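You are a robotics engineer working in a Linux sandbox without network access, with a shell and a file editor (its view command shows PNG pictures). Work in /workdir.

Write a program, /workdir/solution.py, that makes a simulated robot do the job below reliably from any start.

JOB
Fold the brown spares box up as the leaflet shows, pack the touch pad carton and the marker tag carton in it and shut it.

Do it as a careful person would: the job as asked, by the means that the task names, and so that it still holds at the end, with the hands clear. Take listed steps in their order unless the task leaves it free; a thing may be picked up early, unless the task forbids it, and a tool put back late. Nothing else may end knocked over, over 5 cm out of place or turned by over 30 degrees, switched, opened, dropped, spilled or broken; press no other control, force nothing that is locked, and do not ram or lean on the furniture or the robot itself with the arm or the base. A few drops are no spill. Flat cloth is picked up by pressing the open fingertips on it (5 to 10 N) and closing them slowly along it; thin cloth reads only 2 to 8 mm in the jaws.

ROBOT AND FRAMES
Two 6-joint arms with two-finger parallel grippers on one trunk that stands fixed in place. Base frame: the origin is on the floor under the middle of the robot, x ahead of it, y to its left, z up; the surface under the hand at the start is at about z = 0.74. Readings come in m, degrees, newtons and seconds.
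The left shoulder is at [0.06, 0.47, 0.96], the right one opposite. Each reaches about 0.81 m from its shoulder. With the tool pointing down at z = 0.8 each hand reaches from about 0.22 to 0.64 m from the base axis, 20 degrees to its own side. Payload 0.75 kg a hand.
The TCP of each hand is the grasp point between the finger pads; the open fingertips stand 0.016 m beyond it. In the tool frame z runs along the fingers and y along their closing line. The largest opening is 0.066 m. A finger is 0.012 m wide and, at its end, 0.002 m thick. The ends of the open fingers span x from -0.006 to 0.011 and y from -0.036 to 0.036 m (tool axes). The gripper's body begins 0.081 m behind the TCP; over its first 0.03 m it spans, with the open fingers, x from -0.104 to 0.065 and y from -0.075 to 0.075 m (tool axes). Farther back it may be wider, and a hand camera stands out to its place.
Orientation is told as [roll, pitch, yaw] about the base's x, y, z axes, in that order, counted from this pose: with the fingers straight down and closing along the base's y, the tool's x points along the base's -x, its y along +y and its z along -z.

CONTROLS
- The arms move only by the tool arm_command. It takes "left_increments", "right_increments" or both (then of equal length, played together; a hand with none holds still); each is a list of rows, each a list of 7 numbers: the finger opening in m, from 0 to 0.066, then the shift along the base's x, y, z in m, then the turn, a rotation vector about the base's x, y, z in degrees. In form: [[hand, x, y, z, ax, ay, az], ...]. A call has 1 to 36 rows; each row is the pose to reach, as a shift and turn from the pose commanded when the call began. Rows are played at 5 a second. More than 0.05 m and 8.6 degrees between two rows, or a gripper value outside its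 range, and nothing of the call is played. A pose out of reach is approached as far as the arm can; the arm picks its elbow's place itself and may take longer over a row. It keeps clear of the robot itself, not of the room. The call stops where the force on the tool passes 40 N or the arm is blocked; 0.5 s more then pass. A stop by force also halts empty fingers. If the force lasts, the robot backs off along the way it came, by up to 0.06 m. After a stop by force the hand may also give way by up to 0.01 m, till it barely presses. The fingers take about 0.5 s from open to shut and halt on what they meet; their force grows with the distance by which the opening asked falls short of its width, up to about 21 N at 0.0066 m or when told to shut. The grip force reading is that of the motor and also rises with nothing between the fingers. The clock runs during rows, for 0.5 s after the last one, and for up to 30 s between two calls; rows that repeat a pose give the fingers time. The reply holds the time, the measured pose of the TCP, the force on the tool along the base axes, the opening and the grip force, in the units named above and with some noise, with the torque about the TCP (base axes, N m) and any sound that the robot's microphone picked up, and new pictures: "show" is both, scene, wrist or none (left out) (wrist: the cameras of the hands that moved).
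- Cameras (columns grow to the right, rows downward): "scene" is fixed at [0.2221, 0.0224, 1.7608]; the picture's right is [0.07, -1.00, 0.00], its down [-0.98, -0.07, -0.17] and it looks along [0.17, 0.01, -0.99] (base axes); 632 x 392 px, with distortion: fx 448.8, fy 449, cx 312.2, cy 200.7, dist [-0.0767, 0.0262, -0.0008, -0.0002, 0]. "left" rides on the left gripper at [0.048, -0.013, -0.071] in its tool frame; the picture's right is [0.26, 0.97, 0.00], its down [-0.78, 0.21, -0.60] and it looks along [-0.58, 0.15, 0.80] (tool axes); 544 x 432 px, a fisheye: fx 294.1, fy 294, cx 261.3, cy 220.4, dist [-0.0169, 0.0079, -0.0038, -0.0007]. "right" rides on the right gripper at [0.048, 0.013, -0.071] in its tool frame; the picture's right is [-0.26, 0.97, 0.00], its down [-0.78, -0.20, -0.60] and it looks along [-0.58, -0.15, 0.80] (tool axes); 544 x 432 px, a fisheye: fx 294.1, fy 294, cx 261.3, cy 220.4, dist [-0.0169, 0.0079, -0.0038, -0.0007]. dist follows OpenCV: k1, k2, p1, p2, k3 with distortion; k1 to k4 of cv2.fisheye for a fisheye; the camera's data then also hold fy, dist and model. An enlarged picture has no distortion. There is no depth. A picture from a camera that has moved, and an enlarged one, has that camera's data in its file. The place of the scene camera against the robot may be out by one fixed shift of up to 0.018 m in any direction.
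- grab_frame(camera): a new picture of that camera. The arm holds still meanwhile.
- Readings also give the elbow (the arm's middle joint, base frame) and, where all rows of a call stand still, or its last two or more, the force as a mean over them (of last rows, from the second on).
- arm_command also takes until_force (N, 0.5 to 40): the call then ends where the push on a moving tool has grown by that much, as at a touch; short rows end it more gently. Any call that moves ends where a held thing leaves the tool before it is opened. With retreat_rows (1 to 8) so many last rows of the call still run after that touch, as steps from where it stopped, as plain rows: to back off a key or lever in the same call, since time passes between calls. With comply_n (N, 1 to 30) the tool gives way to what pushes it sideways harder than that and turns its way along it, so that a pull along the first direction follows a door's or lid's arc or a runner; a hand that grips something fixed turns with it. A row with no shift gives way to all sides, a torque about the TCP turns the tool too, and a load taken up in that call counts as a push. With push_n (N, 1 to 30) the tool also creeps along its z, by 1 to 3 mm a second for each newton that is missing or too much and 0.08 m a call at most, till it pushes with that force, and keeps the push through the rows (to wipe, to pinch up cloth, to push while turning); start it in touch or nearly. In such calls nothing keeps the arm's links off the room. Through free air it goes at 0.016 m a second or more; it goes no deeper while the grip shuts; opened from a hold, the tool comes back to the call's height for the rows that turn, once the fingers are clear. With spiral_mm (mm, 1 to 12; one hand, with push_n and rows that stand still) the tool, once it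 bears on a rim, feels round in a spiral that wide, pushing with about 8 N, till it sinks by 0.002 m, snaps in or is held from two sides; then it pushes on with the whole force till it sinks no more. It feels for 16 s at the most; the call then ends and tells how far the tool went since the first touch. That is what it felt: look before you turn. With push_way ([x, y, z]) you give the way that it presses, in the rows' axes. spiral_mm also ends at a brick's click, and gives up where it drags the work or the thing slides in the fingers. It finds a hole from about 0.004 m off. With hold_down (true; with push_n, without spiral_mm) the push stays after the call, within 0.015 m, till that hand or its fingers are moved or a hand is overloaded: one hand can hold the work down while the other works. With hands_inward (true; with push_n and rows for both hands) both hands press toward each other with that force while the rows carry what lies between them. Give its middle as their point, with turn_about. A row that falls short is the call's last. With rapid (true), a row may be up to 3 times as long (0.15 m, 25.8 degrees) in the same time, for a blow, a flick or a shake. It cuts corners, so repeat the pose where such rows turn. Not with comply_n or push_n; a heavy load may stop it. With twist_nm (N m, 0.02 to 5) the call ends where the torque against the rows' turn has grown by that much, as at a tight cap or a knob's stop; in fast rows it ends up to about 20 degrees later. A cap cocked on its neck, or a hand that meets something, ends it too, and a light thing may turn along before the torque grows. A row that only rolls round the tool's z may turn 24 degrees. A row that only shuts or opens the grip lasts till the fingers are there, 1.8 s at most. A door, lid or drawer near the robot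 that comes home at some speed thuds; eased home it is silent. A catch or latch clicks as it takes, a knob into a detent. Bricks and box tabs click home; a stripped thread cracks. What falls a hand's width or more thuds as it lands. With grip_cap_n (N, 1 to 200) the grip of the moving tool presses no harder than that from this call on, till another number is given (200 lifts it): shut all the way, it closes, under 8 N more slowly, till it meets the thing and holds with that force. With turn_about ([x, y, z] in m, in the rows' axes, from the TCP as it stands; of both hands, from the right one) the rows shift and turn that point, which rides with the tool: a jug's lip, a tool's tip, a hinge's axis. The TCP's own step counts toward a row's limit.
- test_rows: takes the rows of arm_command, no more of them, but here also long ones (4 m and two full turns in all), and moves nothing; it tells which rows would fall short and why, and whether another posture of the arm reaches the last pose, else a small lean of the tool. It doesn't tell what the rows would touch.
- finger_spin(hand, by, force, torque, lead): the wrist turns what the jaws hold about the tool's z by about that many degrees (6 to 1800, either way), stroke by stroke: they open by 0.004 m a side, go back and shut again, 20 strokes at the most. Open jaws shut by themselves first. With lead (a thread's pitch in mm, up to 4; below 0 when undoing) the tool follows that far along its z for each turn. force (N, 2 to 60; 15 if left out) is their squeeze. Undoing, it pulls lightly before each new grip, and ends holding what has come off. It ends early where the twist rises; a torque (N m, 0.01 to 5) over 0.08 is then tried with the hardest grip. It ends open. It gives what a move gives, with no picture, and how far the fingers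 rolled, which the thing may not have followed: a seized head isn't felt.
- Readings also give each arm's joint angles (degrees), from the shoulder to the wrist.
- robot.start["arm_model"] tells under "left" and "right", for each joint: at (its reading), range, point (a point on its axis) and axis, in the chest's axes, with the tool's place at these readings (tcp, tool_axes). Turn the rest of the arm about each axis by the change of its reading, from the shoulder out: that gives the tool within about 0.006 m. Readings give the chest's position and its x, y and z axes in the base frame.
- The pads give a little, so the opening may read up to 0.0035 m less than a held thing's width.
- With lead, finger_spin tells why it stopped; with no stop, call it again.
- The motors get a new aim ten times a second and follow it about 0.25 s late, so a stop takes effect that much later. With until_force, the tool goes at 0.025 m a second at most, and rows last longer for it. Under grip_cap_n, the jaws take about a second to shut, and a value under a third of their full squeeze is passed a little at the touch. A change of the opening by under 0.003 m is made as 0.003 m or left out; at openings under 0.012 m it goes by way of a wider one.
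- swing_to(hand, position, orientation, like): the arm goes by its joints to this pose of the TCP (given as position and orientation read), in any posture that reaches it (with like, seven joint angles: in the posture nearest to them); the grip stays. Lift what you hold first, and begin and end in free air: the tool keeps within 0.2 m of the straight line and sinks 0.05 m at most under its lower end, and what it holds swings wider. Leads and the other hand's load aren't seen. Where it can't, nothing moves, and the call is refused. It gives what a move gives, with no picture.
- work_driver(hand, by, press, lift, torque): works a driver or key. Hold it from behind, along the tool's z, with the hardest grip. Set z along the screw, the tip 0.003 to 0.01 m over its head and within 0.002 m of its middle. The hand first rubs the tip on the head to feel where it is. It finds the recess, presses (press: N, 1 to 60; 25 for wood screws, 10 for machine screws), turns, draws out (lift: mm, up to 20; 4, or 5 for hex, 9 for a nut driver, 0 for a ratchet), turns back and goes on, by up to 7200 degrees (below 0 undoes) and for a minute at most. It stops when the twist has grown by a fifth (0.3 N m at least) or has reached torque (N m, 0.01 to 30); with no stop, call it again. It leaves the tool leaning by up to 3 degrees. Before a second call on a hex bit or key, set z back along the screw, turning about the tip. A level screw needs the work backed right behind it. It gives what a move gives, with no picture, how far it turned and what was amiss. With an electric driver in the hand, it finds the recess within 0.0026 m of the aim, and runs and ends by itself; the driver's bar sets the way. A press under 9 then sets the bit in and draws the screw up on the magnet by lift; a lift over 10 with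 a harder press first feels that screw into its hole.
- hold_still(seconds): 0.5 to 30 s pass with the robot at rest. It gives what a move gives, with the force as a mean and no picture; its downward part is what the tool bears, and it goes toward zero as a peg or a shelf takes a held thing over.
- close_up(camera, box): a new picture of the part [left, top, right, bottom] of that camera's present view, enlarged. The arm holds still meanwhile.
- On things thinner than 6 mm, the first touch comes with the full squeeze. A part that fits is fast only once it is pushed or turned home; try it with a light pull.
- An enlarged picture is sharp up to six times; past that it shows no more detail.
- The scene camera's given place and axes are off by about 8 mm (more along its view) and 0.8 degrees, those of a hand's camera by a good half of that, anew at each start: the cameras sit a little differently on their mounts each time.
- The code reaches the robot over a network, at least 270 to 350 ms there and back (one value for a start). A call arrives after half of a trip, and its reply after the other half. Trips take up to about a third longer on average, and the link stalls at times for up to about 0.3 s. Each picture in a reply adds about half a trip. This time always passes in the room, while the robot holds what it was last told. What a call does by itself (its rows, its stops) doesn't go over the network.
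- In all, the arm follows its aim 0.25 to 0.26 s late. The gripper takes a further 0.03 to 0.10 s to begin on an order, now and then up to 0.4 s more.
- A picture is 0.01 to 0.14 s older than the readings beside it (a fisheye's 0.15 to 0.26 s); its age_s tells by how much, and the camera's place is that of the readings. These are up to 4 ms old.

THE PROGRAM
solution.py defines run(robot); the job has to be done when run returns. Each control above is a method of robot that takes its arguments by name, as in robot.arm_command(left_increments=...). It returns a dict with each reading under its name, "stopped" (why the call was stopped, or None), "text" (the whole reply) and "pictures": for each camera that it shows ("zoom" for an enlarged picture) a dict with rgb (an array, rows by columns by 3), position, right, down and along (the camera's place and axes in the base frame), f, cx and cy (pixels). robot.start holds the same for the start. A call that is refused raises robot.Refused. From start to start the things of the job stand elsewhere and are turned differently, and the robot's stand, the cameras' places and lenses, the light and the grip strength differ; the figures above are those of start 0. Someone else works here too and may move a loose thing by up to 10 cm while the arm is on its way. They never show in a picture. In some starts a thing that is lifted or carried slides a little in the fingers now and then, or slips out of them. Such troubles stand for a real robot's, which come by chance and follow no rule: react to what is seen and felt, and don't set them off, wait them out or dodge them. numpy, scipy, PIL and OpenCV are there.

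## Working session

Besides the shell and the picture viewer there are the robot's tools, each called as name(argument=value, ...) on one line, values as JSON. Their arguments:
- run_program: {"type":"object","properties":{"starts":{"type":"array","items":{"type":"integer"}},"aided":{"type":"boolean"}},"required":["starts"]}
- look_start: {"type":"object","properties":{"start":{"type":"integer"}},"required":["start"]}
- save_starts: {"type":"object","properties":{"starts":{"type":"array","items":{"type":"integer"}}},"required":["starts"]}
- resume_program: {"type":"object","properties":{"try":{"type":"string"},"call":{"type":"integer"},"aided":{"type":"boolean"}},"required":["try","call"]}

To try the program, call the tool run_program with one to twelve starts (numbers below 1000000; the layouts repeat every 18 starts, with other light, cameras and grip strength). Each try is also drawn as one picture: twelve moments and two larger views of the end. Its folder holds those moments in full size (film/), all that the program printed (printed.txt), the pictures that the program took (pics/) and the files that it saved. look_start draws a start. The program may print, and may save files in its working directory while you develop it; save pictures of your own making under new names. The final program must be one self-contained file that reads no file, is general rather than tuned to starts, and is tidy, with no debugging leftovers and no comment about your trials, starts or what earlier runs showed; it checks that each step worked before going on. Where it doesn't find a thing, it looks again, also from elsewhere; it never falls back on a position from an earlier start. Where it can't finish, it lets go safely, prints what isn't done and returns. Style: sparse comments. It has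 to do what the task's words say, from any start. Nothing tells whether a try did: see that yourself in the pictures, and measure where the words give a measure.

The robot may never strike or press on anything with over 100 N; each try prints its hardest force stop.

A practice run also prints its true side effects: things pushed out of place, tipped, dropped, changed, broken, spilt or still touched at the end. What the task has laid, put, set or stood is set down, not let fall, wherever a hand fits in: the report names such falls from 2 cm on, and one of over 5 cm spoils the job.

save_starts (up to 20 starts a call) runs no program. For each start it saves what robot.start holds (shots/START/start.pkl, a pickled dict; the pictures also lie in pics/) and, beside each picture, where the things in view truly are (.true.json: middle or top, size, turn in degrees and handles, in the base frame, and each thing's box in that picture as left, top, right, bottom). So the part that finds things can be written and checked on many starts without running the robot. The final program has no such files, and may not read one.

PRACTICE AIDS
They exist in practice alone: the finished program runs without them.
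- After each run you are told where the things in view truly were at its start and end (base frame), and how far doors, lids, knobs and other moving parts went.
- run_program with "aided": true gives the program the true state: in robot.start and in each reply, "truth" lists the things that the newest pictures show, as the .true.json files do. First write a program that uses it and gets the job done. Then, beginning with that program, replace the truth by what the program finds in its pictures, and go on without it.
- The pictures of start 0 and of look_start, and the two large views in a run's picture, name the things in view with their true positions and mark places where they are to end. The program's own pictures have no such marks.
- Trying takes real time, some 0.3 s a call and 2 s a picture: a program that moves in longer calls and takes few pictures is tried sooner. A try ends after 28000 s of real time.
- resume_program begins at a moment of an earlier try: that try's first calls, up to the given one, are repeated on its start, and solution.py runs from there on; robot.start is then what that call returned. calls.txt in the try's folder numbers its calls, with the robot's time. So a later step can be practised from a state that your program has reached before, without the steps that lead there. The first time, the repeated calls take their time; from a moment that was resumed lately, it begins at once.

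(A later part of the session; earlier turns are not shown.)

run_program(starts=[118,119,120,121,122,123,124,125,126,127,128,129], aided=true)

```text
start 118: the program ran to its end; ended at 797 s after 185 calls; force stops 0; side effects: none; picture: runs/080_start118/film.png
truly, at the start (base frame, m): brown spares box middle [0.469, 0.052, 0.741], turned -16.0 degrees; touch pad carton middle [0.338, -0.239, 0.749], turned 84.0 degrees; brown spares box inside top [0.47, 0.054, 0.743], turned -16.0 degrees; marker tag carton middle [0.617, -0.281, 0.749], turned -177.0 degrees; tennis ball middle [0.333, -0.346, 0.777], turned -83.0 degrees; brown spares box inner wall middle [0.423, -0.112, 0.741], turned to 0.0 degrees (shut 90.0, open 0.0); brown spares box wall top middle [0.431, -0.086, 0.741], turned to -0.0 degrees (shut 90.0, open 0.0); brown spares box left side middle [0.362, 0.082, 0.741], turned to 0.0 degrees (shut 90.0, open 0.0); small black dish middle [0.333, -0.346, 0.75], turned -83.0 degrees; brown spares box front wall middle [0.438, -0.059, 0.741], turned to -0.0 degrees (shut 90.0, open 0.0); brown spares box left front ear middle [0.331, -0.031, 0.741], turned to -0.0 degrees (shut 90.0, open 0.0); brown spares box left back ear middle [0.394, 0.193, 0.741], turned to 0.0 degrees (shut 90.0, open 0.0); brown spares box right front ear middle [0.544, -0.091, 0.741], turned to -0.0 degrees (shut 90.0, open 0.0); brown spares box back wall middle [0.5, 0.164, 0.741], turned to -0.0 degrees (shut 90.0, open 0.0); brown spares box left lid wing middle [0.434, 0.3, 0.741], turned to 0.0 degrees (shut 90.0, open 0.0); brown spares box right side middle [0.576, 0.022, 0.741], turned to 0.0 degrees (shut 90.0, open 0.0)
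truly, at the end (base frame, m): tennis ball middle [0.333, -0.346, 0.777], turned -83.0 degrees; brown spares box wall top middle [0.399, -0.058, 0.79], turned to 82.6 degrees (shut 90.0, open 0.0); small black dish middle [0.333, -0.346, 0.75], turned -83.0 degrees; brown spares box front wall middle [0.399, -0.061, 0.766], turned to 89.4 degrees (shut 90.0, open 0.0); brown spares box lid flap middle [0.399, -0.05, 0.77], turned to 87.1 degrees (shut 90.0, open 0.0); brown spares box inner wall middle [0.399, -0.054, 0.767], turned to 96.5 degrees (shut 90.0, open 0.0); brown spares box lid middle [0.399, 0.038, 0.79], turned to 92.4 degrees (shut 90.0, open 0.0); brown spares box left lid wing middle [0.318, 0.035, 0.771], turned to 91.4 degrees (shut 90.0, open 0.0); brown spares box left side middle [0.312, 0.031, 0.766], turned to 89.5 degrees (shut 90.0, open 0.0); brown spares box right lid wing middle [0.481, 0.034, 0.771], turned to 91.1 degrees (shut 90.0, open 0.0); brown spares box right side middle [0.486, 0.03, 0.766], turned to 89.2 degrees (shut 90.0, open 0.0); brown spares box back wall middle [0.4, 0.123, 0.766], turned to 87.4 degrees (shut 90.0, open 0.0)
truly, parts that move: brown spares box inner wall turns from 90 (shut) to 0 (open) degrees: 0 at the start, 0 to 112.3 on the way, 96.5 at the end; brown spares box wall top turns from 90 (shut) to 0 (open) degrees: -0 at the start, -0 to 97.8 on the way, 82.6 at the end; brown spares box left side turns from 90 (shut) to 0 (open) degrees: 0 at the start, 0 to 146.2 on the way, 89.5 at the end; brown spares box front wall turns from 90 (shut) to 0 (open) degrees: -0 at the start, -0 to 90.6 on the way, 89.4 at the end; brown spares box left front ear turns from 90 (shut) to 0 (open) degrees: -0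 at the start, -27.9 to 153.1 on the way, 89.6 at the end; brown spares box left back ear turns from 90 (shut) to 0 (open) degrees: 0 at the start, -27.9 to 157.4 on the way, 89.4 at the end; brown spares box right front ear turns from 90 (shut) to 0 (open) degrees: -0 at the start, -31 to 156.3 on the way, 89.7 at the end; brown spares box back wall turns from 90 (shut) to 0 (open) degrees: -0 at the start, -2.3 to 90.6 on the way, 87.4 at the end
  #111 ['heard: click, click']
The box is folded, packed and shut.
tries
3221111100111121
== fold_side+1 #38 [391.3  35.1   0.2] Fs=18 ERR Fs-9
== close_lid #185 [396.3  29.7  -0.2] bw=86 lid=95 Nw=93 Fw=76 fl=91 ERR Fw-15

start 119: the program ran to its end; ended at 791 s after 186 calls; force stops 0; side effects: none; picture: runs/080_start119/film.png
truly, at the start (base frame, m): brown spares box middle [0.439, 0.011, 0.741], turned -11.0 degrees; touch pad carton middle [0.407, -0.317, 0.749], turned 138.0 degrees; brown spares box inside top [0.439, 0.012, 0.743], turned -11.0 degrees; marker tag carton middle [0.516, -0.28, 0.749], turned 10.0 degrees; brown spares box left side middle [0.33, 0.031, 0.741], turned to 0.0 degrees (shut 90.0, open 0.0); brown spares box left back ear middle [0.351, 0.144, 0.741], turned to 0.0 degrees (shut 90.0, open 0.0); brown spares box left front ear middle [0.308, -0.084, 0.741], turned to -0.0 degrees (shut 90.0, open 0.0); brown spares box back wall middle [0.46, 0.124, 0.741], turned to -0.0 degrees (shut 90.0, open 0.0); brown spares box front wall middle [0.417, -0.103, 0.741], turned to -0.0 degrees (shut 90.0, open 0.0); brown spares box wall top middle [0.412, -0.13, 0.741], turned to -0.0 degrees (shut 90.0, open 0.0); brown spares box inner wall middle [0.407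, -0.157, 0.741], turned to 0.0 degrees (shut 90.0, open 0.0); brown spares box right side middle [0.547, -0.01, 0.741], turned to 0.0 degrees (shut 90.0, open 0.0); brown spares box left lid wing middle [0.382, 0.255, 0.741], turned to 0.0 degrees (shut 90.0, open 0.0); tennis ball middle [0.555, -0.433, 0.777], turned -86.0 degrees; brown spares box lid middle [0.481, 0.233, 0.741], turned to 0.0 degrees (shut 90.0, open 0.0); brown spares box right back ear middle [0.569, 0.103, 0.741], turned to 0.0 degrees (shut 90.0, open 0.0)
truly, at the end (base frame, m): brown spares box middle [0.399, 0.048, 0.741], turned 0.0 degrees; brown spares box inside top [0.399, 0.05, 0.743], turned 0.0 degrees; brown spares box wall top middle [0.399, -0.04, 0.79], turned to 81.8 degrees (shut 90.0, open 0.0); brown spares box front wall middle [0.399, -0.044, 0.766], turned to 89.5 degrees (shut 90.0, open 0.0); brown spares box lid flap middle [0.399, -0.032, 0.771], turned to 87.2 degrees (shut 90.0, open 0.0); brown spares box inner wall middle [0.399, -0.036, 0.767], turned to 97.3 degrees (shut 90.0, open 0.0); brown spares box lid middle [0.399, 0.055, 0.79], turned to 92.3 degrees (shut 90.0, open 0.0); brown spares box left lid wing middle [0.317, 0.052, 0.771], turned to 90.1 degrees (shut 90.0, open 0.0); brown spares box left side middle [0.312, 0.048, 0.766], turned to 89.8 degrees (shut 90.0, open 0.0); brown spares box right lid wing middle [0.481, 0.053, 0.771], turned to 90.8 degrees (shut 90.0, open 0.0); brown spares box right side middle [0.486, 0.049, 0.766], turned to 89.1 degrees (shut 90.0, open 0.0); tennis ball middle [0.555, -0.433, 0.777], turned -86.0 degrees; brown spares box back wall middle [0.398, 0.141, 0.766], turned to 87.3 degrees (shut 90.0, open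 0.0); small black dish middle [0.555, -0.433, 0.75], turned -86.0 degrees
truly, parts that move: brown spares box left side turns from 90 (shut) to 0 (open) degrees: 0 at the start, 0 to 152.9 on the way, 89.8 at the end; brown spares box left back ear turns from 90 (shut) to 0 (open) degrees: 0 at the start, -52 to 160.1 on the way, 89.4 at the end; brown spares box left front ear turns from 90 (shut) to 0 (open) degrees: -0 at the start, -52 to 152.3 on the way, 89.6 at the end; brown spares box back wall turns from 90 (shut) to 0 (open) degrees: -0 at the start, -2.3 to 90.9 on the way, 87.3 at the end; brown spares box front wall turns from 90 (shut) to 0 (open) degrees: -0 at the start, -0 to 90.6 on the way, 89.5 at the end; brown spares box wall top turns from 90 (shut) to 0 (open) degrees: -0 at the start, -0 to 97.7 on the way, 81.8 at the end; brown spares box inner wall turns from 90 (shut) to 0 (open) degrees: 0 at the start, 0 to 109.2 on the way, 97.3 at the end; brown spares box right side turns from 90 (shut) to 0 (open) degrees: 0 at the start, 0 to 146.3 on the way, 89.1 at the end
  #110 ['heard: click, click']
The box is folded, packed and shut.
tries
2221111200111121
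== fold_side+1 #33 [400.9  32.9   0.2] Fs=22 FB=3 ERR Fs-4
== close_lid #186 [406.1  44.6  -0.3] bw=87 lid=92 Nw=90 Fw=70 fl=99 ERR fl+12 Fw-21

start 120: the program ran to its end; ended at 750 s after 176 calls; force stops 0; side effects: none; picture: runs/080_start120/film.png
truly, at the start (base frame, m): brown spares box middle [0.441, 0.029, 0.741], turned 6.0 degrees; touch pad carton middle [0.341, -0.258, 0.749], turned 114.0 degrees; brown spares box inside top [0.44, 0.03, 0.743], turned 6.0 degrees; marker tag carton middle [0.575, -0.222, 0.749], turned 92.0 degrees; brown spares box left side middle [0.331, 0.016, 0.741], turned to 0.0 degrees (shut 90.0, open 0.0); tennis ball middle [0.499, -0.361, 0.777], turned -78.0 degrees; brown spares box left back ear middle [0.318, 0.131, 0.741], turned to 0.0 degrees (shut 90.0, open 0.0); brown spares box back wall middle [0.428, 0.144, 0.741], turned to -0.0 degrees (shut 90.0, open 0.0); small black dish middle [0.499, -0.361, 0.75], turned -78.0 degrees; brown spares box left front ear middle [0.344, -0.1, 0.741], turned to -0.0 degrees (shut 90.0, open 0.0); brown spares box front wall middle [0.454, -0.086, 0.741], turned to -0.0 degrees (shut 90.0, open 0.0); brown spares box left lid wing middle [0.315, 0.245, 0.741], turned to 0.0 degrees (shut 90.0, open 0.0); brown spares box wall top middle [0.457, -0.114, 0.741], turned to -0.0 degrees (shut 90.0, open 0.0); brown spares box right side middle [0.551, 0.041, 0.741], turned to 0.0 degrees (shut 90.0, open 0.0); brown spares box lid middle [0.415, 0.253, 0.741], turned to 0.0 degrees (shut 90.0, open 0.0); brown spares box right back ear middle [0.538, 0.155, 0.741], turned to 0.0 degrees (shut 90.0, open 0.0)
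truly, at the end (base frame, m): brown spares box middle [0.398, 0.039, 0.741], turned 0.0 degrees; brown spares box wall top middle [0.397, -0.049, 0.79], turned to 81.9 degrees (shut 90.0, open 0.0); brown spares box front wall middle [0.397, -0.053, 0.766], turned to 89.5 degrees (shut 90.0, open 0.0); brown spares box lid flap middle [0.397, -0.041, 0.771], turned to 87.1 degrees (shut 90.0, open 0.0); brown spares box inner wall middle [0.397, -0.046, 0.767], turned to 97.6 degrees (shut 90.0, open 0.0); tennis ball middle [0.499, -0.361, 0.777], turned -78.0 degrees; small black dish middle [0.499, -0.361, 0.75], turned -78.0 degrees; brown spares box lid middle [0.398, 0.046, 0.79], turned to 92.1 degrees (shut 90.0, open 0.0); brown spares box left lid wing middle [0.316, 0.043, 0.771], turned to 90.9 degrees (shut 90.0, open 0.0); brown spares box left side middle [0.311, 0.04, 0.766], turned to 89.8 degrees (shut 90.0, open 0.0); brown spares box right lid wing middle [0.48, 0.042, 0.771], turned to 90.9 degrees (shut 90.0, open 0.0); brown spares box right side middle [0.485, 0.039, 0.766], turned to 89.1 degrees (shut 90.0, open 0.0); brown spares box back wall middle [0.399, 0.132, 0.766], turned to 87.6 degrees (shut 90.0, open 0.0)
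truly, parts that move: brown spares box left side turns from 90 (shut) to 0 (open) degrees: 0 at the start, 0 to 147.3 on the way, 89.8 at the end; brown spares box left back ear turns from 90 (shut) to 0 (open) degrees: 0 at the start, -30.3 to 164.4 on the way, 91.7 at the end; brown spares box back wall turns from 90 (shut) to 0 (open) degrees: -0 at the start, -2.3 to 90.7 on the way, 87.6 at the end; brown spares box left front ear turns from 90 (shut) to 0 (open) degrees: -0 at the start, -30.3 to 154 on the way, 89.6 at the end; brown spares box front wall turns from 90 (shut) to 0 (open) degrees: -0 at the start, -0 to 90.6 on the way, 89.5 at the end; brown spares box left lid wing turns from 90 (shut) to 0 (open) degrees: 0 at the start, -1.2 to 152.4 on the way, 90.9 at the end; brown spares box wall top turns from 90 (shut) to 0 (open) degrees: -0 at the start, -0 to 96.8 on the way, 81.9 at the end; brown spares box right side turns from 90 (shut) to 0 (open) degrees: 0 at the start, 0 to 145.3 on the way, 89.1 at the end
  #102 ['heard: click, click']
The box is folded, packed and shut.
tries
1221111100111121
== fold_side+1 #29 [396.9  41.2   2.9] Fs=19 FF=3 FB=3 ERR Fs-9
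== close_lid #176 [399.8  37.6  -0.6] bw=89 lid=94 Nw=93 Fw=69 fl=96 ERR Fw-22 fl+9

start 121: the program ran to its end; ended at 792 s after 186 calls; force stops 0; side effects: none; picture: runs/080_start121/film.png
truly, at the start (base frame, m): brown spares box middle [0.488, 0.042, 0.741], turned 3.0 degrees; touch pad carton middle [0.387, -0.303, 0.749], turned -89.0 degrees; brown spares box inside top [0.488, 0.044, 0.743], turned 3.0 degrees; marker tag carton middle [0.598, -0.253, 0.749], turned 56.0 degrees; brown spares box left side middle [0.377, 0.037, 0.741], turned to 0.0 degrees (shut 90.0, open 0.0); brown spares box left back ear middle [0.372, 0.152, 0.741], turned to 0.0 degrees (shut 90.0, open 0.0); brown spares box left front ear middle [0.383, -0.08, 0.741], turned to -0.0 degrees (shut 90.0, open 0.0); brown spares box back wall middle [0.482, 0.158, 0.741], turned to -0.0 degrees (shut 90.0, open 0.0); brown spares box front wall middle [0.493, -0.074, 0.741], turned to -0.0 degrees (shut 90.0, open 0.0); brown spares box left lid wing middle [0.377, 0.267, 0.741], turned to 0.0 degrees (shut 90.0, open 0.0); brown spares box wall top middle [0.494, -0.101, 0.741], turned to -0.0 degrees (shut 90.0, open 0.0); brown spares box inner wall middle [0.496, -0.128, 0.741], turned to 0.0 degrees (shut 90.0, open 0.0); brown spares box lid middle [0.477, 0.268, 0.741], turned to 0.0 degrees (shut 90.0, open 0.0); brown spares box right side middle [0.598, 0.047, 0.741], turned to 0.0 degrees (shut 90.0, open 0.0); tennis ball middle [0.471, -0.422, 0.777], turned -122.0 degrees; brown spares box right back ear middle [0.593, 0.162, 0.741], turned to 0.0 degrees (shut 90.0, open 0.0)
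truly, at the end (base frame, m): brown spares box middle [0.399, 0.044, 0.741], turned 1.0 degrees; brown spares box inside top [0.399, 0.046, 0.743], turned 1.0 degrees; brown spares box wall top middle [0.402, -0.044, 0.79], turned to 81.6 degrees (shut 90.0, open 0.0); brown spares box front wall middle [0.402, -0.048, 0.766], turned to 89.5 degrees (shut 90.0, open 0.0); brown spares box lid flap middle [0.401, -0.036, 0.771], turned to 87.5 degrees (shut 90.0, open 0.0); brown spares box inner wall middle [0.401, -0.041, 0.767], turned to 97.4 degrees (shut 90.0, open 0.0); brown spares box lid middle [0.399, 0.051, 0.79], turned to 92.2 degrees (shut 90.0, open 0.0); brown spares box left lid wing middle [0.317, 0.046, 0.771], turned to 90.4 degrees (shut 90.0, open 0.0); tennis ball middle [0.471, -0.422, 0.777], turned -122.0 degrees; brown spares box left side middle [0.312, 0.042, 0.766], turned to 89.2 degrees (shut 90.0, open 0.0); small black dish middle [0.471, -0.422, 0.75], turned -122.0 degrees; brown spares box right lid wing middle [0.481, 0.05, 0.771], turned to 91.2 degrees (shut 90.0, open 0.0); brown spares box right side middle [0.486, 0.046, 0.766], turned to 89.2 degrees (shut 90.0, open 0.0); brown spares box back wall middle [0.397, 0.137, 0.766], turned to 87.6 degrees (shut 90.0, open 0.0)
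truly, parts that move: brown spares box left side turns from 90 (shut) to 0 (open) degrees: 0 at the start, 0 to 154.7 on the way, 89.2 at the end; brown spares box left back ear turns from 90 (shut) to 0 (open) degrees: 0 at the start, -58.2 to 158.4 on the way, 91.5 at the end; brown spares box left front ear turns from 90 (shut) to 0 (open) degrees: -0 at the start, -58.3 to 153.7 on the way, 89.6 at the end; brown spares box back wall turns from 90 (shut) to 0 (open) degrees: -0 at the start, -2.3 to 90.6 on the way, 87.6 at the end; brown spares box front wall turns from 90 (shut) to 0 (open) degrees: -0 at the start, -0 to 90.6 on the way, 89.5 at the end; brown spares box left lid wing turns from 90 (shut) to 0 (open) degrees: 0 at the start, 0 to 151.7 on the way, 90.4 at the end; brown spares box wall top turns from 90 (shut) to 0 (open) degrees: -0 at the start, -0 to 98.3 on the way, 81.6 at the end; brown spares box inner wall turns from 90 (shut) to 0 (open) degrees: 0 at the start, 0 to 111.9 on the way, 97.4 at the end
  #107 ['heard: click, click']
The box is folded, packed and shut.
tries
2221111100111122
== fold_side+1 #33 [397.4  36.8  -0.4] Fs=21 FF=2 FB=2 ERR Fs-6
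== close_lid #181 [406.1  48.2   1.8] bw=88 lid=89 Nw=95 Fw=78 fl=102 ERR Nw+5 Fw-13 fl+14
== close_lid #186 [406.4  48.4   1.8] bw=88 lid=94 Nw=93 Fw=78 fl=96 ERR Fw-13 fl+8

start 122: the program ran to its end; ended at 854 s after 205 calls; force stops 0; side effects: none; picture: runs/080_start122/film.png
truly, at the start (base frame, m): brown spares box middle [0.397, 0.082, 0.741], turned 64.0 degrees; touch pad carton middle [0.555, -0.218, 0.749], turned 45.0 degrees; brown spares box inside top [0.396, 0.083, 0.743], turned 64.0 degrees; marker tag carton middle [0.589, -0.059, 0.749], turned -31.0 degrees; brown spares box left front ear middle [0.453, -0.069, 0.741], turned to -0.0 degrees (shut 90.0, open 0.0); brown spares box left side middle [0.348, -0.017, 0.741], turned to 0.0 degrees (shut 90.0, open 0.0); brown spares box back wall middle [0.294, 0.134, 0.741], turned to -0.0 degrees (shut 90.0, open 0.0); brown spares box right back ear middle [0.343, 0.232, 0.741], turned to 0.0 degrees (shut 90.0, open 0.0); brown spares box left back ear middle [0.245, 0.034, 0.741], turned to 0.0 degrees (shut 90.0, open 0.0); brown spares box right side middle [0.447, 0.181, 0.741], turned to 0.0 degrees (shut 90.0, open 0.0); brown spares box front wall middle [0.501, 0.03, 0.741], turned to -0.0 degrees (shut 90.0, open 0.0); brown spares box wall top middle [0.525, 0.018, 0.741], turned to -0.0 degrees (shut 90.0, open 0.0); brown spares box inner wall middle [0.55, 0.006, 0.741], turned to 0.0 degrees (shut 90.0, open 0.0); brown spares box lid middle [0.195, 0.183, 0.741], turned to 0.0 degrees (shut 90.0, open 0.0); brown spares box right lid wing middle [0.237, 0.274, 0.741], turned to 0.0 degrees (shut 90.0, open 0.0); brown spares box left lid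 wing middle [0.147, 0.094, 0.741], turned to 0.0 degrees (shut 90.0, open 0.0)
truly, at the end (base frame, m): brown spares box middle [0.402, 0.032, 0.741], turned 0.0 degrees; brown spares box inside top [0.402, 0.034, 0.743], turned 0.0 degrees; brown spares box wall top middle [0.402, -0.057, 0.79], turned to 83.9 degrees (shut 90.0, open 0.0); brown spares box front wall middle [0.402, -0.06, 0.766], turned to 89.5 degrees (shut 90.0, open 0.0); brown spares box lid flap middle [0.402, -0.049, 0.77], turned to 85.8 degrees (shut 90.0, open 0.0); brown spares box inner wall middle [0.402, -0.053, 0.767], turned to 96.5 degrees (shut 90.0, open 0.0); brown spares box lid middle [0.402, 0.039, 0.79], turned to 92.5 degrees (shut 90.0, open 0.0); brown spares box left lid wing middle [0.32, 0.036, 0.771], turned to 90.5 degrees (shut 90.0, open 0.0); brown spares box left side middle [0.316, 0.032, 0.766], turned to 90.2 degrees (shut 90.0, open 0.0); brown spares box right lid wing middle [0.484, 0.036, 0.771], turned to 91.1 degrees (shut 90.0, open 0.0); brown spares box right side middle [0.489, 0.032, 0.766], turned to 89.2 degrees (shut 90.0, open 0.0); box leaflet middle [0.637, 0.374, 0.873], turned -57.0 degrees; brown spares box back wall middle [0.402, 0.125, 0.766], turned to 87.4 degrees (shut 90.0, open 0.0)
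truly, parts that move: brown spares box left front ear turns from 90 (shut) to 0 (open) degrees: -0 at the start, -55.4 to 155.2 on the way, 89.6 at the end; brown spares box left side turns from 90 (shut) to 0 (open) degrees: 0 at the start, 0 to 153.8 on the way, 90.2 at the end; brown spares box back wall turns from 90 (shut) to 0 (open) degrees: -0 at the start, -2.3 to 90.9 on the way, 87.4 at the end; brown spares box right back ear turns from 90 (shut) to 0 (open) degrees: 0 at the start, -33.5 to 158.7 on the way, 89.6 at the end; brown spares box left back ear turns from 90 (shut) to 0 (open) degrees: 0 at the start, -55.3 to 160 on the way, 89.4 at the end; brown spares box right side turns from 90 (shut) to 0 (open) degrees: 0 at the start, 0 to 148.1 on the way, 89.2 at the end; brown spares box front wall turns from 90 (shut) to 0 (open) degrees: -0 at the start, -0 to 90.6 on the way, 89.5 at the end; brown spares box wall top turns from 90 (shut) to 0 (open) degrees: -0 at the start, -0 to 97.7 on the way, 83.9 at the end
  #123 ['heard: click, click']
The box is folded, packed and shut.
tries
5221111100111131
== close_lid #205 [403.5  32.7   0.2] bw=88 lid=93 Nw=92 Fw=80 fl=96 ERR Fw-11 fl+10

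start 123: the program ran to its end; ended at 781 s after 183 calls; force stops 0; side effects: none; picture: runs/080_start123/film.png
truly, at the start (base frame, m): brown spares box middle [0.498, 0.008, 0.741], turned -6.0 degrees; touch pad carton middle [0.356, -0.273, 0.749], turned -3.0 degrees; brown spares box inside top [0.498, 0.009, 0.743], turned -6.0 degrees; marker tag carton middle [0.608, -0.26, 0.749], turned -107.0 degrees; brown spares box left side middle [0.388, 0.019, 0.741], turned to 0.0 degrees (shut 90.0, open 0.0); brown spares box left back ear middle [0.401, 0.134, 0.741], turned to 0.0 degrees (shut 90.0, open 0.0); tennis ball middle [0.439, -0.425, 0.777], turned -92.0 degrees; brown spares box left front ear middle [0.376, -0.098, 0.741], turned to -0.0 degrees (shut 90.0, open 0.0); brown spares box back wall middle [0.51, 0.123, 0.741], turned to -0.0 degrees (shut 90.0, open 0.0); brown spares box left lid wing middle [0.422, 0.246, 0.741], turned to 0.0 degrees (shut 90.0, open 0.0); small black dish middle [0.439, -0.425, 0.75], turned -92.0 degrees; brown spares box front wall middle [0.486, -0.108, 0.741], turned to -0.0 degrees (shut 90.0, open 0.0); brown spares box lid middle [0.522, 0.233, 0.741], turned to 0.0 degrees (shut 90.0, open 0.0); brown spares box wall top middle [0.483, -0.135, 0.741], turned to -0.0 degrees (shut 90.0, open 0.0); brown spares box inner wall middle [0.48, -0.162, 0.741], turned to 0.0 degrees (shut 90.0, open 0.0); brown spares box right side middle [0.608, -0.004, 0.741], turned to 0.0 degrees (shut 90.0, open 0.0)
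truly, at the end (base frame, m): brown spares box middle [0.398, 0.042, 0.741], turned 2.0 degrees; brown spares box wall top middle [0.4, -0.046, 0.79], turned to 81.4 degrees (shut 90.0, open 0.0); brown spares box front wall middle [0.4, -0.05, 0.766], turned to 89.5 degrees (shut 90.0, open 0.0); brown spares box lid flap middle [0.4, -0.038, 0.77], turned to 87.1 degrees (shut 90.0, open 0.0); brown spares box inner wall middle [0.4, -0.043, 0.767], turned to 97.7 degrees (shut 90.0, open 0.0); tennis ball middle [0.439, -0.425, 0.777], turned -92.0 degrees; brown spares box lid middle [0.398, 0.049, 0.79], turned to 92.5 degrees (shut 90.0, open 0.0); brown spares box left lid wing middle [0.316, 0.044, 0.771], turned to 91.1 degrees (shut 90.0, open 0.0); brown spares box left side middle [0.311, 0.04, 0.766], turned to 89.6 degrees (shut 90.0, open 0.0); small black dish middle [0.439, -0.425, 0.75], turned -92.0 degrees; brown spares box right lid wing middle [0.48, 0.048, 0.771], turned to 90.1 degrees (shut 90.0, open 0.0); brown spares box right side middle [0.485, 0.044, 0.766], turned to 89.2 degrees (shut 90.0, open 0.0); brown spares box left back ear middle [0.336, 0.129, 0.766], turned to 89.4 degrees (shut 90.0, open 0.0); brown spares box back wall middle [0.395, 0.135, 0.766], turned to 87.4 degrees (shut 90.0, open 0.0)
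truly, parts that move: brown spares box left side turns from 90 (shut) to 0 (open) degrees: 0 at the start, 0 to 147.3 on the way, 89.6 at the end; brown spares box left back ear turns from 90 (shut) to 0 (open) degrees: 0 at the start, -30.1 to 155.7 on the way, 89.4 at the end; brown spares box left front ear turns from 90 (shut) to 0 (open) degrees: -0 at the start, -30.2 to 152.8 on the way, 89.6 at the end; brown spares box back wall turns from 90 (shut) to 0 (open) degrees: -0 at the start, -2.4 to 90.6 on the way, 87.4 at the end; brown spares box left lid wing turns from 90 (shut) to 0 (open) degrees: 0 at the start, 0 to 153.1 on the way, 91.1 at the end; brown spares box front wall turns from 90 (shut) to 0 (open) degrees: -0 at the start, -0 to 90.6 on the way, 89.5 at the end; brown spares box lid turns from 90 (shut) to 0 (open) degrees: 0 at the start, -6.6 to 92.5 on the way, 92.5 at the end; brown spares box wall top turns from 90 (shut) to 0 (open) degrees: -0 at the start, -0 to 97.9 on the way, 81.4 at the end
  #108 ['heard: click, click']
The box is folded, packed and shut.
tries
2221111100111121
== close_lid #183 [399.9  39.3   1.2] bw=86 lid=93 Nw=95 Fw=90 fl=108 ERR fl+21

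start 124: the program ran to its end; ended at 795 s after 189 calls; force stops 0; side effects: none; picture: runs/080_start124/film.png
truly, at the start (base frame, m): brown spares box middle [0.383, -0.012, 0.741], turned -8.0 degrees; touch pad carton middle [0.286, -0.315, 0.749], turned 4.0 degrees; brown spares box inside top [0.383, -0.01, 0.743], turned -8.0 degrees; marker tag carton middle [0.551, -0.244, 0.749], turned 136.0 degrees; brown spares box left side middle [0.273, 0.003, 0.741], turned to 0.0 degrees (shut 90.0, open 0.0); tennis ball middle [0.509, -0.37, 0.777], turned -90.0 degrees; brown spares box left back ear middle [0.289, 0.117, 0.741], turned to 0.0 degrees (shut 90.0, open 0.0); brown spares box back wall middle [0.398, 0.103, 0.741], turned to -0.0 degrees (shut 90.0, open 0.0); small black dish middle [0.509, -0.37, 0.75], turned -90.0 degrees; brown spares box left front ear middle [0.258, -0.113, 0.741], turned to -0.0 degrees (shut 90.0, open 0.0); brown spares box inner wall middle [0.361, -0.18, 0.741], turned to 0.0 degrees (shut 90.0, open 0.0); brown spares box front wall middle [0.368, -0.126, 0.741], turned to -0.0 degrees (shut 90.0, open 0.0); brown spares box wall top middle [0.364, -0.153, 0.741], turned to -0.0 degrees (shut 90.0, open 0.0); brown spares box left lid wing middle [0.313, 0.229, 0.741], turned to 0.0 degrees (shut 90.0, open 0.0); brown spares box right side middle [0.493, -0.026, 0.741], turned to 0.0 degrees (shut 90.0, open 0.0); brown spares box lid middle [0.413, 0.213, 0.741], turned to 0.0 degrees (shut 90.0, open 0.0)
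truly, at the end (base frame, m): brown spares box middle [0.401, 0.035, 0.741], turned 1.0 degrees; brown spares box wall top middle [0.403, -0.053, 0.79], turned to 82.5 degrees (shut 90.0, open 0.0); brown spares box front wall middle [0.403, -0.056, 0.766], turned to 89.5 degrees (shut 90.0, open 0.0); brown spares box lid flap middle [0.403, -0.045, 0.771], turned to 86.6 degrees (shut 90.0, open 0.0); brown spares box inner wall middle [0.403, -0.05, 0.767], turned to 97.1 degrees (shut 90.0, open 0.0); tennis ball middle [0.509, -0.37, 0.777], turned -90.0 degrees; brown spares box lid middle [0.401, 0.042, 0.79], turned to 92.4 degrees (shut 90.0, open 0.0); brown spares box left lid wing middle [0.319, 0.038, 0.771], turned to 90.3 degrees (shut 90.0, open 0.0); brown spares box left side middle [0.314, 0.034, 0.766], turned to 89.5 degrees (shut 90.0, open 0.0); small black dish middle [0.509, -0.37, 0.75], turned -90.0 degrees; brown spares box right lid wing middle [0.483, 0.041, 0.771], turned to 90.8 degrees (shut 90.0, open 0.0); brown spares box right side middle [0.488, 0.037, 0.766], turned to 89.1 degrees (shut 90.0, open 0.0); brown spares box back wall middle [0.4, 0.128, 0.766], turned to 87.3 degrees (shut 90.0, open 0.0)
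truly, parts that move: brown spares box left side turns from 90 (shut) to 0 (open) degrees: 0 at the start, 0 to 155.9 on the way, 89.5 at the end; brown spares box left back ear turns from 90 (shut) to 0 (open) degrees: 0 at the start, -62 to 157.1 on the way, 89.4 at the end; brown spares box back wall turns from 90 (shut) to 0 (open) degrees: -0 at the start, -2.3 to 90.6 on the way, 87.3 at the end; brown spares box left front ear turns from 90 (shut) to 0 (open) degrees: -0 at the start, -62.1 to 152.7 on the way, 89.6 at the end; brown spares box inner wall turns from 90 (shut) to 0 (open) degrees: 0 at the start, 0 to 109.2 on the way, 97.1 at the end; brown spares box front wall turns from 90 (shut) to 0 (open) degrees: -0 at the start, -0 to 90.6 on the way, 89.5 at the end; brown spares box wall top turns from 90 (shut) to 0 (open) degrees: -0 at the start, -0 to 97.7 on the way, 82.5 at the end; brown spares box left lid wing turns from 90 (shut) to 0 (open) degrees: 0 at the start, 0 to 152.1 on the way, 90.3 at the end
  #107 ['heard: click, click']
Looking again, since the touch pad carton is not squarely in the fingers.
  (in pack, state 16, #147-153)
The box is folded, packed and shut.
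tries
2221111100111131
== fold_side+1 #33 [393.8  29.9  -0.7] Fs=20 FB=2 ERR Fs-7
== close_lid #189 [400.6  32.1   0.5] bw=88 lid=93 Nw=93 Fw=87 fl=105 ERR fl+18

start 125: the program ran to its end; ended at 790 s after 189 calls; force stops 0; side effects: none; picture: runs/080_start125/film.png
truly, at the start (base frame, m): brown spares box middle [0.339, 0.039, 0.741], turned 26.0 degrees; touch pad carton middle [0.492, -0.244, 0.749], turned -71.0 degrees; brown spares box inside top [0.339, 0.04, 0.743], turned 26.0 degrees; marker tag carton middle [0.233, -0.246, 0.749], turned 28.0 degrees; tennis ball middle [0.292, -0.426, 0.777], turned -55.0 degrees; brown spares box back wall middle [0.288, 0.142, 0.741], turned to -0.0 degrees (shut 90.0, open 0.0); brown spares box right side middle [0.439, 0.088, 0.741], turned to 0.0 degrees (shut 90.0, open 0.0); brown spares box left side middle [0.24, -0.01, 0.741], turned to 0.0 degrees (shut 90.0, open 0.0); brown spares box right back ear middle [0.387, 0.191, 0.741], turned to 0.0 degrees (shut 90.0, open 0.0); brown spares box front wall middle [0.391, -0.065, 0.741], turned to -0.0 degrees (shut 90.0, open 0.0); small black dish middle [0.292, -0.426, 0.75], turned -55.0 degrees; brown spares box left back ear middle [0.189, 0.093, 0.741], turned to 0.0 degrees (shut 90.0, open 0.0); brown spares box wall top middle [0.403, -0.089, 0.741], turned to -0.0 degrees (shut 90.0, open 0.0); brown spares box right front ear middle [0.491, -0.017, 0.741], turned to -0.0 degrees (shut 90.0, open 0.0); brown spares box left front ear middle [0.293, -0.116, 0.741], turned to -0.0 degrees (shut 90.0, open 0.0); brown spares box inner wall middle [0.415, -0.114, 0.741], turned to 0.0 degrees (shut 90.0, open 0.0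)
truly, at the end (base frame, m): brown spares box middle [0.401, 0.044, 0.741], turned 0.0 degrees; brown spares box wall top middle [0.401, -0.045, 0.79], turned to 85.8 degrees (shut 90.0, open 0.0); brown spares box front wall middle [0.401, -0.048, 0.766], turned to 89.5 degrees (shut 90.0, open 0.0); brown spares box lid flap middle [0.401, -0.037, 0.77], turned to 85.8 degrees (shut 90.0, open 0.0); brown spares box inner wall middle [0.401, -0.041, 0.766], turned to 94.7 degrees (shut 90.0, open 0.0); tennis ball middle [0.292, -0.426, 0.777], turned -55.0 degrees; brown spares box lid middle [0.401, 0.051, 0.79], turned to 92.5 degrees (shut 90.0, open 0.0); small black dish middle [0.292, -0.426, 0.75], turned -55.0 degrees; brown spares box left lid wing middle [0.319, 0.048, 0.771], turned to 90.3 degrees (shut 90.0, open 0.0); brown spares box left side middle [0.315, 0.044, 0.766], turned to 90.1 degrees (shut 90.0, open 0.0); brown spares box right lid wing middle [0.483, 0.048, 0.771], turned to 90.9 degrees (shut 90.0, open 0.0); brown spares box right side middle [0.488, 0.044, 0.766], turned to 89.2 degrees (shut 90.0, open 0.0); brown spares box back wall middle [0.401, 0.137, 0.766], turned to 87.4 degrees (shut 90.0, open 0.0)
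truly, parts that move: brown spares box back wall turns from 90 (shut) to 0 (open) degrees: -0 at the start, -2.3 to 90.7 on the way, 87.4 at the end; brown spares box right side turns from 90 (shut) to 0 (open) degrees: 0 at the start, 0 to 148.3 on the way, 89.2 at the end; brown spares box left side turns from 90 (shut) to 0 (open) degrees: 0 at the start, 0 to 150.2 on the way, 90.1 at the end; brown spares box right back ear turns from 90 (shut) to 0 (open) degrees: 0 at the start, -34.3 to 158.8 on the way, 89.6 at the end; brown spares box front wall turns from 90 (shut) to 0 (open) degrees: -0 at the start, -0 to 90.6 on the way, 89.5 at the end; brown spares box left back ear turns from 90 (shut) to 0 (open) degrees: 0 at the start, -42.2 to 156.4 on the way, 89.4 at the end; brown spares box wall top turns from 90 (shut) to 0 (open) degrees: -0 at the start, -0 to 98 on the way, 85.8 at the end; brown spares box right front ear turns from 90 (shut) to 0 (open) degrees: -0 at the start, -34.3 to 155.9 on the way, 89.7 at the end
  #108 ['heard: click, click']
The box is folded, packed and shut.
tries
2221111100111131
== fold_side+1 #34 [396.8  35.9  -0.2] Fs=21 ERR Fs-6
== close_lid #189 [402.9  42.9  -0.4] bw=88 lid=96 Nw=94 Fw=66 fl=96 ERR Fw-25 fl+10

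start 126: the program ran to its end; ended at 779 s after 181 calls; force stops 0; side effects: none; picture: runs/080_start126/film.png
truly, at the start (base frame, m): brown spares box middle [0.353, 0.09, 0.741], turned 7.0 degrees; touch pad carton middle [0.399, -0.21, 0.749], turned 90.0 degrees; brown spares box inside top [0.353, 0.092, 0.743], turned 7.0 degrees; marker tag carton middle [0.566, -0.256, 0.749], turned 21.0 degrees; brown spares box back wall middle [0.339, 0.205, 0.741], turned to -0.0 degrees (shut 90.0, open 0.0); brown spares box left side middle [0.243, 0.076, 0.741], turned to 0.0 degrees (shut 90.0, open 0.0); brown spares box right side middle [0.463, 0.104, 0.741], turned to 0.0 degrees (shut 90.0, open 0.0); brown spares box left back ear middle [0.229, 0.191, 0.741], turned to 0.0 degrees (shut 90.0, open 0.0); brown spares box front wall middle [0.368, -0.025, 0.741], turned to -0.0 degrees (shut 90.0, open 0.0); tennis ball middle [0.31, -0.326, 0.777], turned -84.0 degrees; brown spares box right back ear middle [0.448, 0.218, 0.741], turned to 0.0 degrees (shut 90.0, open 0.0); brown spares box wall top middle [0.371, -0.052, 0.741], turned to -0.0 degrees (shut 90.0, open 0.0); brown spares box left front ear middle [0.258, -0.04, 0.741], turned to -0.0 degrees (shut 90.0, open 0.0); brown spares box inner wall middle [0.374, -0.079, 0.741], turned to 0.0 degrees (shut 90.0, open 0.0); brown spares box right front ear middle [0.477, -0.013, 0.741], turned to -0.0 degrees (shut 90.0, open 0.0); small black dish middle [0.31, -0.326, 0.75], turned -84.0 degrees
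truly, at the end (base frame, m): tennis ball middle [0.31, -0.326, 0.777], turned -84.0 degrees; brown spares box wall top middle [0.405, -0.062, 0.79], turned to 82.0 degrees (shut 90.0, open 0.0); small black dish middle [0.31, -0.326, 0.75], turned -84.0 degrees; brown spares box front wall middle [0.405, -0.065, 0.766], turned to 89.5 degrees (shut 90.0, open 0.0); brown spares box inner wall middle [0.405, -0.058, 0.767], turned to 97.1 degrees (shut 90.0, open 0.0); brown spares box lid flap middle [0.405, -0.054, 0.77], turned to 87.0 degrees (shut 90.0, open 0.0); brown spares box lid middle [0.404, 0.034, 0.789], turned to 92.6 degrees (shut 90.0, open 0.0); brown spares box left lid wing middle [0.322, 0.029, 0.771], turned to 90.9 degrees (shut 90.0, open 0.0); brown spares box left side middle [0.317, 0.025, 0.766], turned to 89.4 degrees (shut 90.0, open 0.0); brown spares box right lid wing middle [0.486, 0.032, 0.771], turned to 90.7 degrees (shut 90.0, open 0.0); brown spares box right side middle [0.491, 0.028, 0.766], turned to 89.2 degrees (shut 90.0, open 0.0); brown spares box back wall middle [0.403, 0.119, 0.766], turned to 87.4 degrees (shut 90.0, open 0.0)
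truly, parts that move: brown spares box back wall turns from 90 (shut) to 0 (open) degrees: -0 at the start, -2.3 to 90.6 on the way, 87.4 at the end; brown spares box left side turns from 90 (shut) to 0 (open) degrees: 0 at the start, 0 to 148.5 on the way, 89.4 at the end; brown spares box right side turns from 90 (shut) to 0 (open) degrees: 0 at the start, 0 to 145.9 on the way, 89.2 at the end; brown spares box left back ear turns from 90 (shut) to 0 (open) degrees: 0 at the start, -35.4 to 157.7 on the way, 89.4 at the end; brown spares box front wall turns from 90 (shut) to 0 (open) degrees: -0 at the start, -0 to 90.6 on the way, 89.5 at the end; brown spares box right back ear turns from 90 (shut) to 0 (open) degrees: 0 at the start, -27 to 160.5 on the way, 89.5 at the end; brown spares box wall top turns from 90 (shut) to 0 (open) degrees: -0 at the start, -0 to 97.6 on the way, 82 at the end; brown spares box left front ear turns from 90 (shut) to 0 (open) degrees: -0 at the start, -35.4 to 151.4 on the way, 89.6 at the end
  #106 ['heard: click, click']
The box is folded, packed and shut.
tries
2221111100111121
== fold_side+1 #33 [388.8  40.7   1.3] Fs=20 FB=3 ERR Fs-8
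== close_lid #181 [402.9  27.5   1.2] bw=87 lid=94 Nw=96 Fw=72 fl=90 ERR Nw+5 Fw-19

start 127: the program ran to its end; ended at 767 s after 182 calls; force stops 0; side effects: none; picture: runs/080_start127/film.png
truly, at the start (base frame, m): brown spares box middle [0.391, -0.032, 0.741], turned 10.0 degrees; touch pad carton middle [0.334, -0.319, 0.749], turned 132.0 degrees; brown spares box inside top [0.39, -0.03, 0.743], turned 10.0 degrees; marker tag carton middle [0.524, -0.292, 0.749], turned -108.0 degrees; brown spares box left back ear middle [0.261, 0.062, 0.741], turned to 0.0 degrees (shut 90.0, open 0.0); brown spares box left side middle [0.282, -0.051, 0.741], turned to 0.0 degrees (shut 90.0, open 0.0); brown spares box back wall middle [0.37, 0.082, 0.741], turned to -0.0 degrees (shut 90.0, open 0.0); brown spares box inner wall middle [0.421, -0.199, 0.741], turned to 0.0 degrees (shut 90.0, open 0.0); brown spares box left lid wing middle [0.251, 0.176, 0.741], turned to 0.0 degrees (shut 90.0, open 0.0); brown spares box left front ear middle [0.303, -0.167, 0.741], turned to -0.0 degrees (shut 90.0, open 0.0); brown spares box wall top middle [0.416, -0.172, 0.741], turned to -0.0 degrees (shut 90.0, open 0.0); brown spares box lid middle [0.35, 0.191, 0.741], turned to 0.0 degrees (shut 90.0, open 0.0); brown spares box front wall middle [0.411, -0.146, 0.741], turned to -0.0 degrees (shut 90.0, open 0.0); tennis ball middle [0.486, -0.426, 0.777], turned -54.0 degrees; brown spares box right back ear middle [0.479, 0.101, 0.741], turned to 0.0 degrees (shut 90.0, open 0.0); small black dish middle [0.486, -0.426, 0.75], turned -54.0 degrees
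truly, at the end (base frame, m): brown spares box middle [0.402, 0.044, 0.741], turned 1.0 degrees; brown spares box inside top [0.402, 0.046, 0.743], turned 1.0 degrees; brown spares box wall top middle [0.403, -0.045, 0.79], turned to 81.5 degrees (shut 90.0, open 0.0); brown spares box front wall middle [0.403, -0.048, 0.766], turned to 89.5 degrees (shut 90.0, open 0.0); brown spares box lid flap middle [0.403, -0.036, 0.77], turned to 87.4 degrees (shut 90.0, open 0.0); brown spares box inner wall middle [0.403, -0.041, 0.767], turned to 97.6 degrees (shut 90.0, open 0.0); brown spares box lid middle [0.401, 0.051, 0.79], turned to 92.2 degrees (shut 90.0, open 0.0); brown spares box left lid wing middle [0.32, 0.046, 0.771], turned to 90.7 degrees (shut 90.0, open 0.0); brown spares box left side middle [0.315, 0.042, 0.766], turned to 89.6 degrees (shut 90.0, open 0.0); tennis ball middle [0.486, -0.426, 0.777], turned -54.0 degrees; small black dish middle [0.486, -0.426, 0.75], turned -54.0 degrees; brown spares box right lid wing middle [0.484, 0.049, 0.771], turned to 90.0 degrees (shut 90.0, open 0.0); brown spares box right side middle [0.488, 0.045, 0.766], turned to 89.2 degrees (shut 90.0, open 0.0); brown spares box back wall middle [0.4, 0.137, 0.766], turned to 87.5 degrees (shut 90.0, open 0.0)
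truly, parts that move: brown spares box left back ear turns from 90 (shut) to 0 (open) degrees: 0 at the start, -47.7 to 161.6 on the way, 91.1 at the end; brown spares box left side turns from 90 (shut) to 0 (open) degrees: 0 at the start, 0 to 151.7 on the way, 89.6 at the end; brown spares box back wall turns from 90 (shut) to 0 (open) degrees: -0 at the start, -2.3 to 90.6 on the way, 87.5 at the end; brown spares box inner wall turns from 90 (shut) to 0 (open) degrees: 0 at the start, 0 to 111.4 on the way, 97.6 at the end; brown spares box left lid wing turns from 90 (shut) to 0 (open) degrees: 0 at the start, 0 to 152 on the way, 90.7 at the end; brown spares box left front ear turns from 90 (shut) to 0 (open) degrees: -0 at the start, -47.8 to 153.6 on the way, 89.6 at the end; brown spares box wall top turns from 90 (shut) to 0 (open) degrees: -0 at the start, -0 to 98 on the way, 81.5 at the end; brown spares box lid turns from 90 (shut) to 0 (open) degrees: 0 at the start, -8.8 to 92.2 on the way, 92.2 at the end
  #107 ['heard: click, click']
The box is folded, packed and shut.
tries
2221111100111121
== fold_side+1 #33 [392.7  31.4   0.7] Fs=20 FB=3 ERR Fs-6
== close_lid #182 [404.5  44.8   1.2] bw=88 lid=93 Nw=96 Fw=75 fl=88 ERR Nw+5 Fw-15

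start 128: the program ran to its end; ended at 764 s after 181 calls; force stops 0; side effects: none; picture: runs/080_start128/film.png
truly, at the start (base frame, m): brown spares box middle [0.493, -0.015, 0.741], turned 12.0 degrees; touch pad carton middle [0.372, -0.286, 0.749], turned -77.0 degrees; brown spares box inside top [0.492, -0.014, 0.743], turned 12.0 degrees; marker tag carton middle [0.53, -0.281, 0.749], turned -49.0 degrees; brown spares box left back ear middle [0.361, 0.074, 0.741], turned to 0.0 degrees (shut 90.0, open 0.0); brown spares box left front ear middle [0.409, -0.153, 0.741], turned to -0.0 degrees (shut 90.0, open 0.0); brown spares box left side middle [0.384, -0.038, 0.741], turned to 0.0 degrees (shut 90.0, open 0.0); brown spares box left lid wing middle [0.346, 0.188, 0.741], turned to 0.0 degrees (shut 90.0, open 0.0); brown spares box back wall middle [0.469, 0.098, 0.741], turned to -0.0 degrees (shut 90.0, open 0.0); brown spares box inner wall middle [0.528, -0.182, 0.741], turned to 0.0 degrees (shut 90.0, open 0.0); brown spares box lid middle [0.446, 0.206, 0.741], turned to 0.0 degrees (shut 90.0, open 0.0); brown spares box wall top middle [0.523, -0.155, 0.741], turned to -0.0 degrees (shut 90.0, open 0.0); brown spares box front wall middle [0.517, -0.129, 0.741], turned to -0.0 degrees (shut 90.0, open 0.0); tennis ball middle [0.404, -0.461, 0.777], turned -119.0 degrees; small black dish middle [0.404, -0.461, 0.75], turned -119.0 degrees; brown spares box right back ear middle [0.577, 0.12, 0.741], turned to 0.0 degrees (shut 90.0, open 0.0)
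truly, at the end (base frame, m): brown spares box middle [0.397, 0.025, 0.741], turned -1.0 degrees; brown spares box wall top middle [0.396, -0.063, 0.79], turned to 81.8 degrees (shut 90.0, open 0.0); brown spares box front wall middle [0.396, -0.067, 0.766], turned to 89.5 degrees (shut 90.0, open 0.0); brown spares box lid flap middle [0.396, -0.055, 0.77], turned to 87.0 degrees (shut 90.0, open 0.0); brown spares box inner wall middle [0.396, -0.059, 0.767], turned to 97.3 degrees (shut 90.0, open 0.0); brown spares box lid middle [0.397, 0.032, 0.79], turned to 92.5 degrees (shut 90.0, open 0.0); tennis ball middle [0.404, -0.461, 0.777], turned -119.0 degrees; brown spares box left lid wing middle [0.315, 0.03, 0.771], turned to 91.2 degrees (shut 90.0, open 0.0); brown spares box left side middle [0.31, 0.026, 0.766], turned to 89.5 degrees (shut 90.0, open 0.0); small black dish middle [0.404, -0.461, 0.75], turned -119.0 degrees; brown spares box right lid wing middle [0.478, 0.028, 0.771], turned to 91.1 degrees (shut 90.0, open 0.0); brown spares box right side middle [0.484, 0.024, 0.766], turned to 89.2 degrees (shut 90.0, open 0.0); brown spares box back wall middle [0.398, 0.118, 0.766], turned to 87.4 degrees (shut 90.0, open 0.0)
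truly, parts that move: brown spares box left back ear turns from 90 (shut) to 0 (open) degrees: 0 at the start, -31.6 to 158.3 on the way, 89.4 at the end; brown spares box left front ear turns from 90 (shut) to 0 (open) degrees: -0 at the start, -31.7 to 152.9 on the way, 89.6 at the end; brown spares box left side turns from 90 (shut) to 0 (open) degrees: 0 at the start, 0 to 147.7 on the way, 89.5 at the end; brown spares box left lid wing turns from 90 (shut) to 0 (open) degrees: 0 at the start, 0 to 153.4 on the way, 91.2 at the end; brown spares box back wall turns from 90 (shut) to 0 (open) degrees: -0 at the start, -2.3 to 90.7 on the way, 87.4 at the end; brown spares box inner wall turns from 90 (shut) to 0 (open) degrees: 0 at the start, 0 to 113.6 on the way, 97.3 at the end; brown spares box lid turns from 90 (shut) to 0 (open) degrees: 0 at the start, -3.6 to 92.5 on the way, 92.5 at the end; brown spares box wall top turns from 90 (shut) to 0 (open) degrees: -0 at the start, -0 to 98.2 on the way, 81.8 at the end
  #107 ['heard: click, click']
The box is folded, packed and shut.
tries
2221111100111121
== fold_side+1 #34 [395.   29.   -0.6] Fs=19 FF=2 FB=3 ERR Fs-8
== close_lid #181 [398.8  26.5  -0.6] bw=88 lid=90 Nw=94 Fw=93 fl=96 ERR fl+9

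start 129: the program ran to its end; ended at 779 s after 184 calls; force stops 0; side effects: none; picture: runs/080_start129/film.png
truly, at the start (base frame, m): brown spares box middle [0.466, 0.038, 0.741], turned 15.0 degrees; touch pad carton middle [0.341, -0.302, 0.749], turned -11.0 degrees; brown spares box inside top [0.466, 0.04, 0.743], turned 15.0 degrees; marker tag carton middle [0.533, -0.267, 0.749], turned -124.0 degrees; brown spares box left front ear middle [0.391, -0.104, 0.741], turned to -0.0 degrees (shut 90.0, open 0.0); tennis ball middle [0.479, -0.413, 0.777], turned -64.0 degrees; brown spares box inner wall middle [0.511, -0.126, 0.741], turned to 0.0 degrees (shut 90.0, open 0.0); brown spares box wall top middle [0.504, -0.1, 0.741], turned to -0.0 degrees (shut 90.0, open 0.0); small black dish middle [0.479, -0.413, 0.75], turned -64.0 degrees; brown spares box front wall middle [0.497, -0.073, 0.741], turned to -0.0 degrees (shut 90.0, open 0.0); brown spares box left back ear middle [0.329, 0.12, 0.741], turned to 0.0 degrees (shut 90.0, open 0.0); brown spares box left side middle [0.359, 0.009, 0.741], turned to 0.0 degrees (shut 90.0, open 0.0); brown spares box left lid wing middle [0.308, 0.233, 0.741], turned to 0.0 degrees (shut 90.0, open 0.0); brown spares box right front ear middle [0.604, -0.046, 0.741], turned to -0.0 degrees (shut 90.0, open 0.0); brown spares box back wall middle [0.435, 0.15, 0.741], turned to -0.0 degrees (shut 90.0, open 0.0); brown spares box lid middle [0.406, 0.256, 0.741], turned to 0.0 degrees (shut 90.0, open 0.0)
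truly, at the end (base frame, m): brown spares box middle [0.411, 0.031, 0.741], turned 1.0 degrees; brown spares box wall top middle [0.412, -0.057, 0.79], turned to 86.8 degrees (shut 90.0, open 0.0); brown spares box front wall middle [0.412, -0.061, 0.766], turned to 89.5 degrees (shut 90.0, open 0.0); brown spares box lid flap middle [0.412, -0.05, 0.77], turned to 85.8 degrees (shut 90.0, open 0.0); brown spares box inner wall middle [0.412, -0.054, 0.766], turned to 93.6 degrees (shut 90.0, open 0.0); tennis ball middle [0.479, -0.413, 0.777], turned -64.0 degrees; brown spares box lid middle [0.411, 0.038, 0.79], turned to 92.5 degrees (shut 90.0, open 0.0); brown spares box left lid wing middle [0.329, 0.034, 0.771], turned to 90.4 degrees (shut 90.0, open 0.0); brown spares box left side middle [0.324, 0.03, 0.766], turned to 89.2 degrees (shut 90.0, open 0.0); small black dish middle [0.479, -0.413, 0.75], turned -64.0 degrees; brown spares box right lid wing middle [0.493, 0.036, 0.771], turned to 90.5 degrees (shut 90.0, open 0.0); brown spares box right side middle [0.498, 0.032, 0.766], turned to 89.2 degrees (shut 90.0, open 0.0); brown spares box back wall middle [0.41, 0.124, 0.766], turned to 87.4 degrees (shut 90.0, open 0.0)
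truly, parts that move: brown spares box left front ear turns from 90 (shut) to 0 (open) degrees: -0 at the start, -54 to 153.1 on the way, 89.6 at the end; brown spares box inner wall turns from 90 (shut) to 0 (open) degrees: 0 at the start, 0 to 108 on the way, 93.6 at the end; brown spares box wall top turns from 90 (shut) to 0 (open) degrees: -0 at the start, -0 to 97.8 on the way, 86.8 at the end; brown spares box front wall turns from 90 (shut) to 0 (open) degrees: -0 at the start, -0 to 90.6 on the way, 89.5 at the end; brown spares box left back ear turns from 90 (shut) to 0 (open) degrees: 0 at the start, -54 to 160.7 on the way, 89.4 at the end; brown spares box left side turns from 90 (shut) to 0 (open) degrees: 0 at the start, 0 to 153.4 on the way, 89.2 at the end; brown spares box left lid wing turns from 90 (shut) to 0 (open) degrees: 0 at the start, 0 to 151.8 on the way, 90.4 at the end; brown spares box right front ear turns from 90 (shut) to 0 (open) degrees: -0 at the start, -24.7 to 155.7 on the way, 89.6 at the end
  #104 STOP stopped in row 6 (right hand): the held thing left the tool; the commanded pose is now the
  #107 ['heard: click, click']
The box is folded, packed and shut.
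tries
2221111100111121
== fold_side+1 #33 [393.4  40.2   1.5] Fs=20 FB=2 ERR Fs-5
== close_lid #184 [404.3  36.3   1.1] bw=88 lid=91 Nw=93 Fw=75 fl=100 ERR Fw-16 fl+14
```

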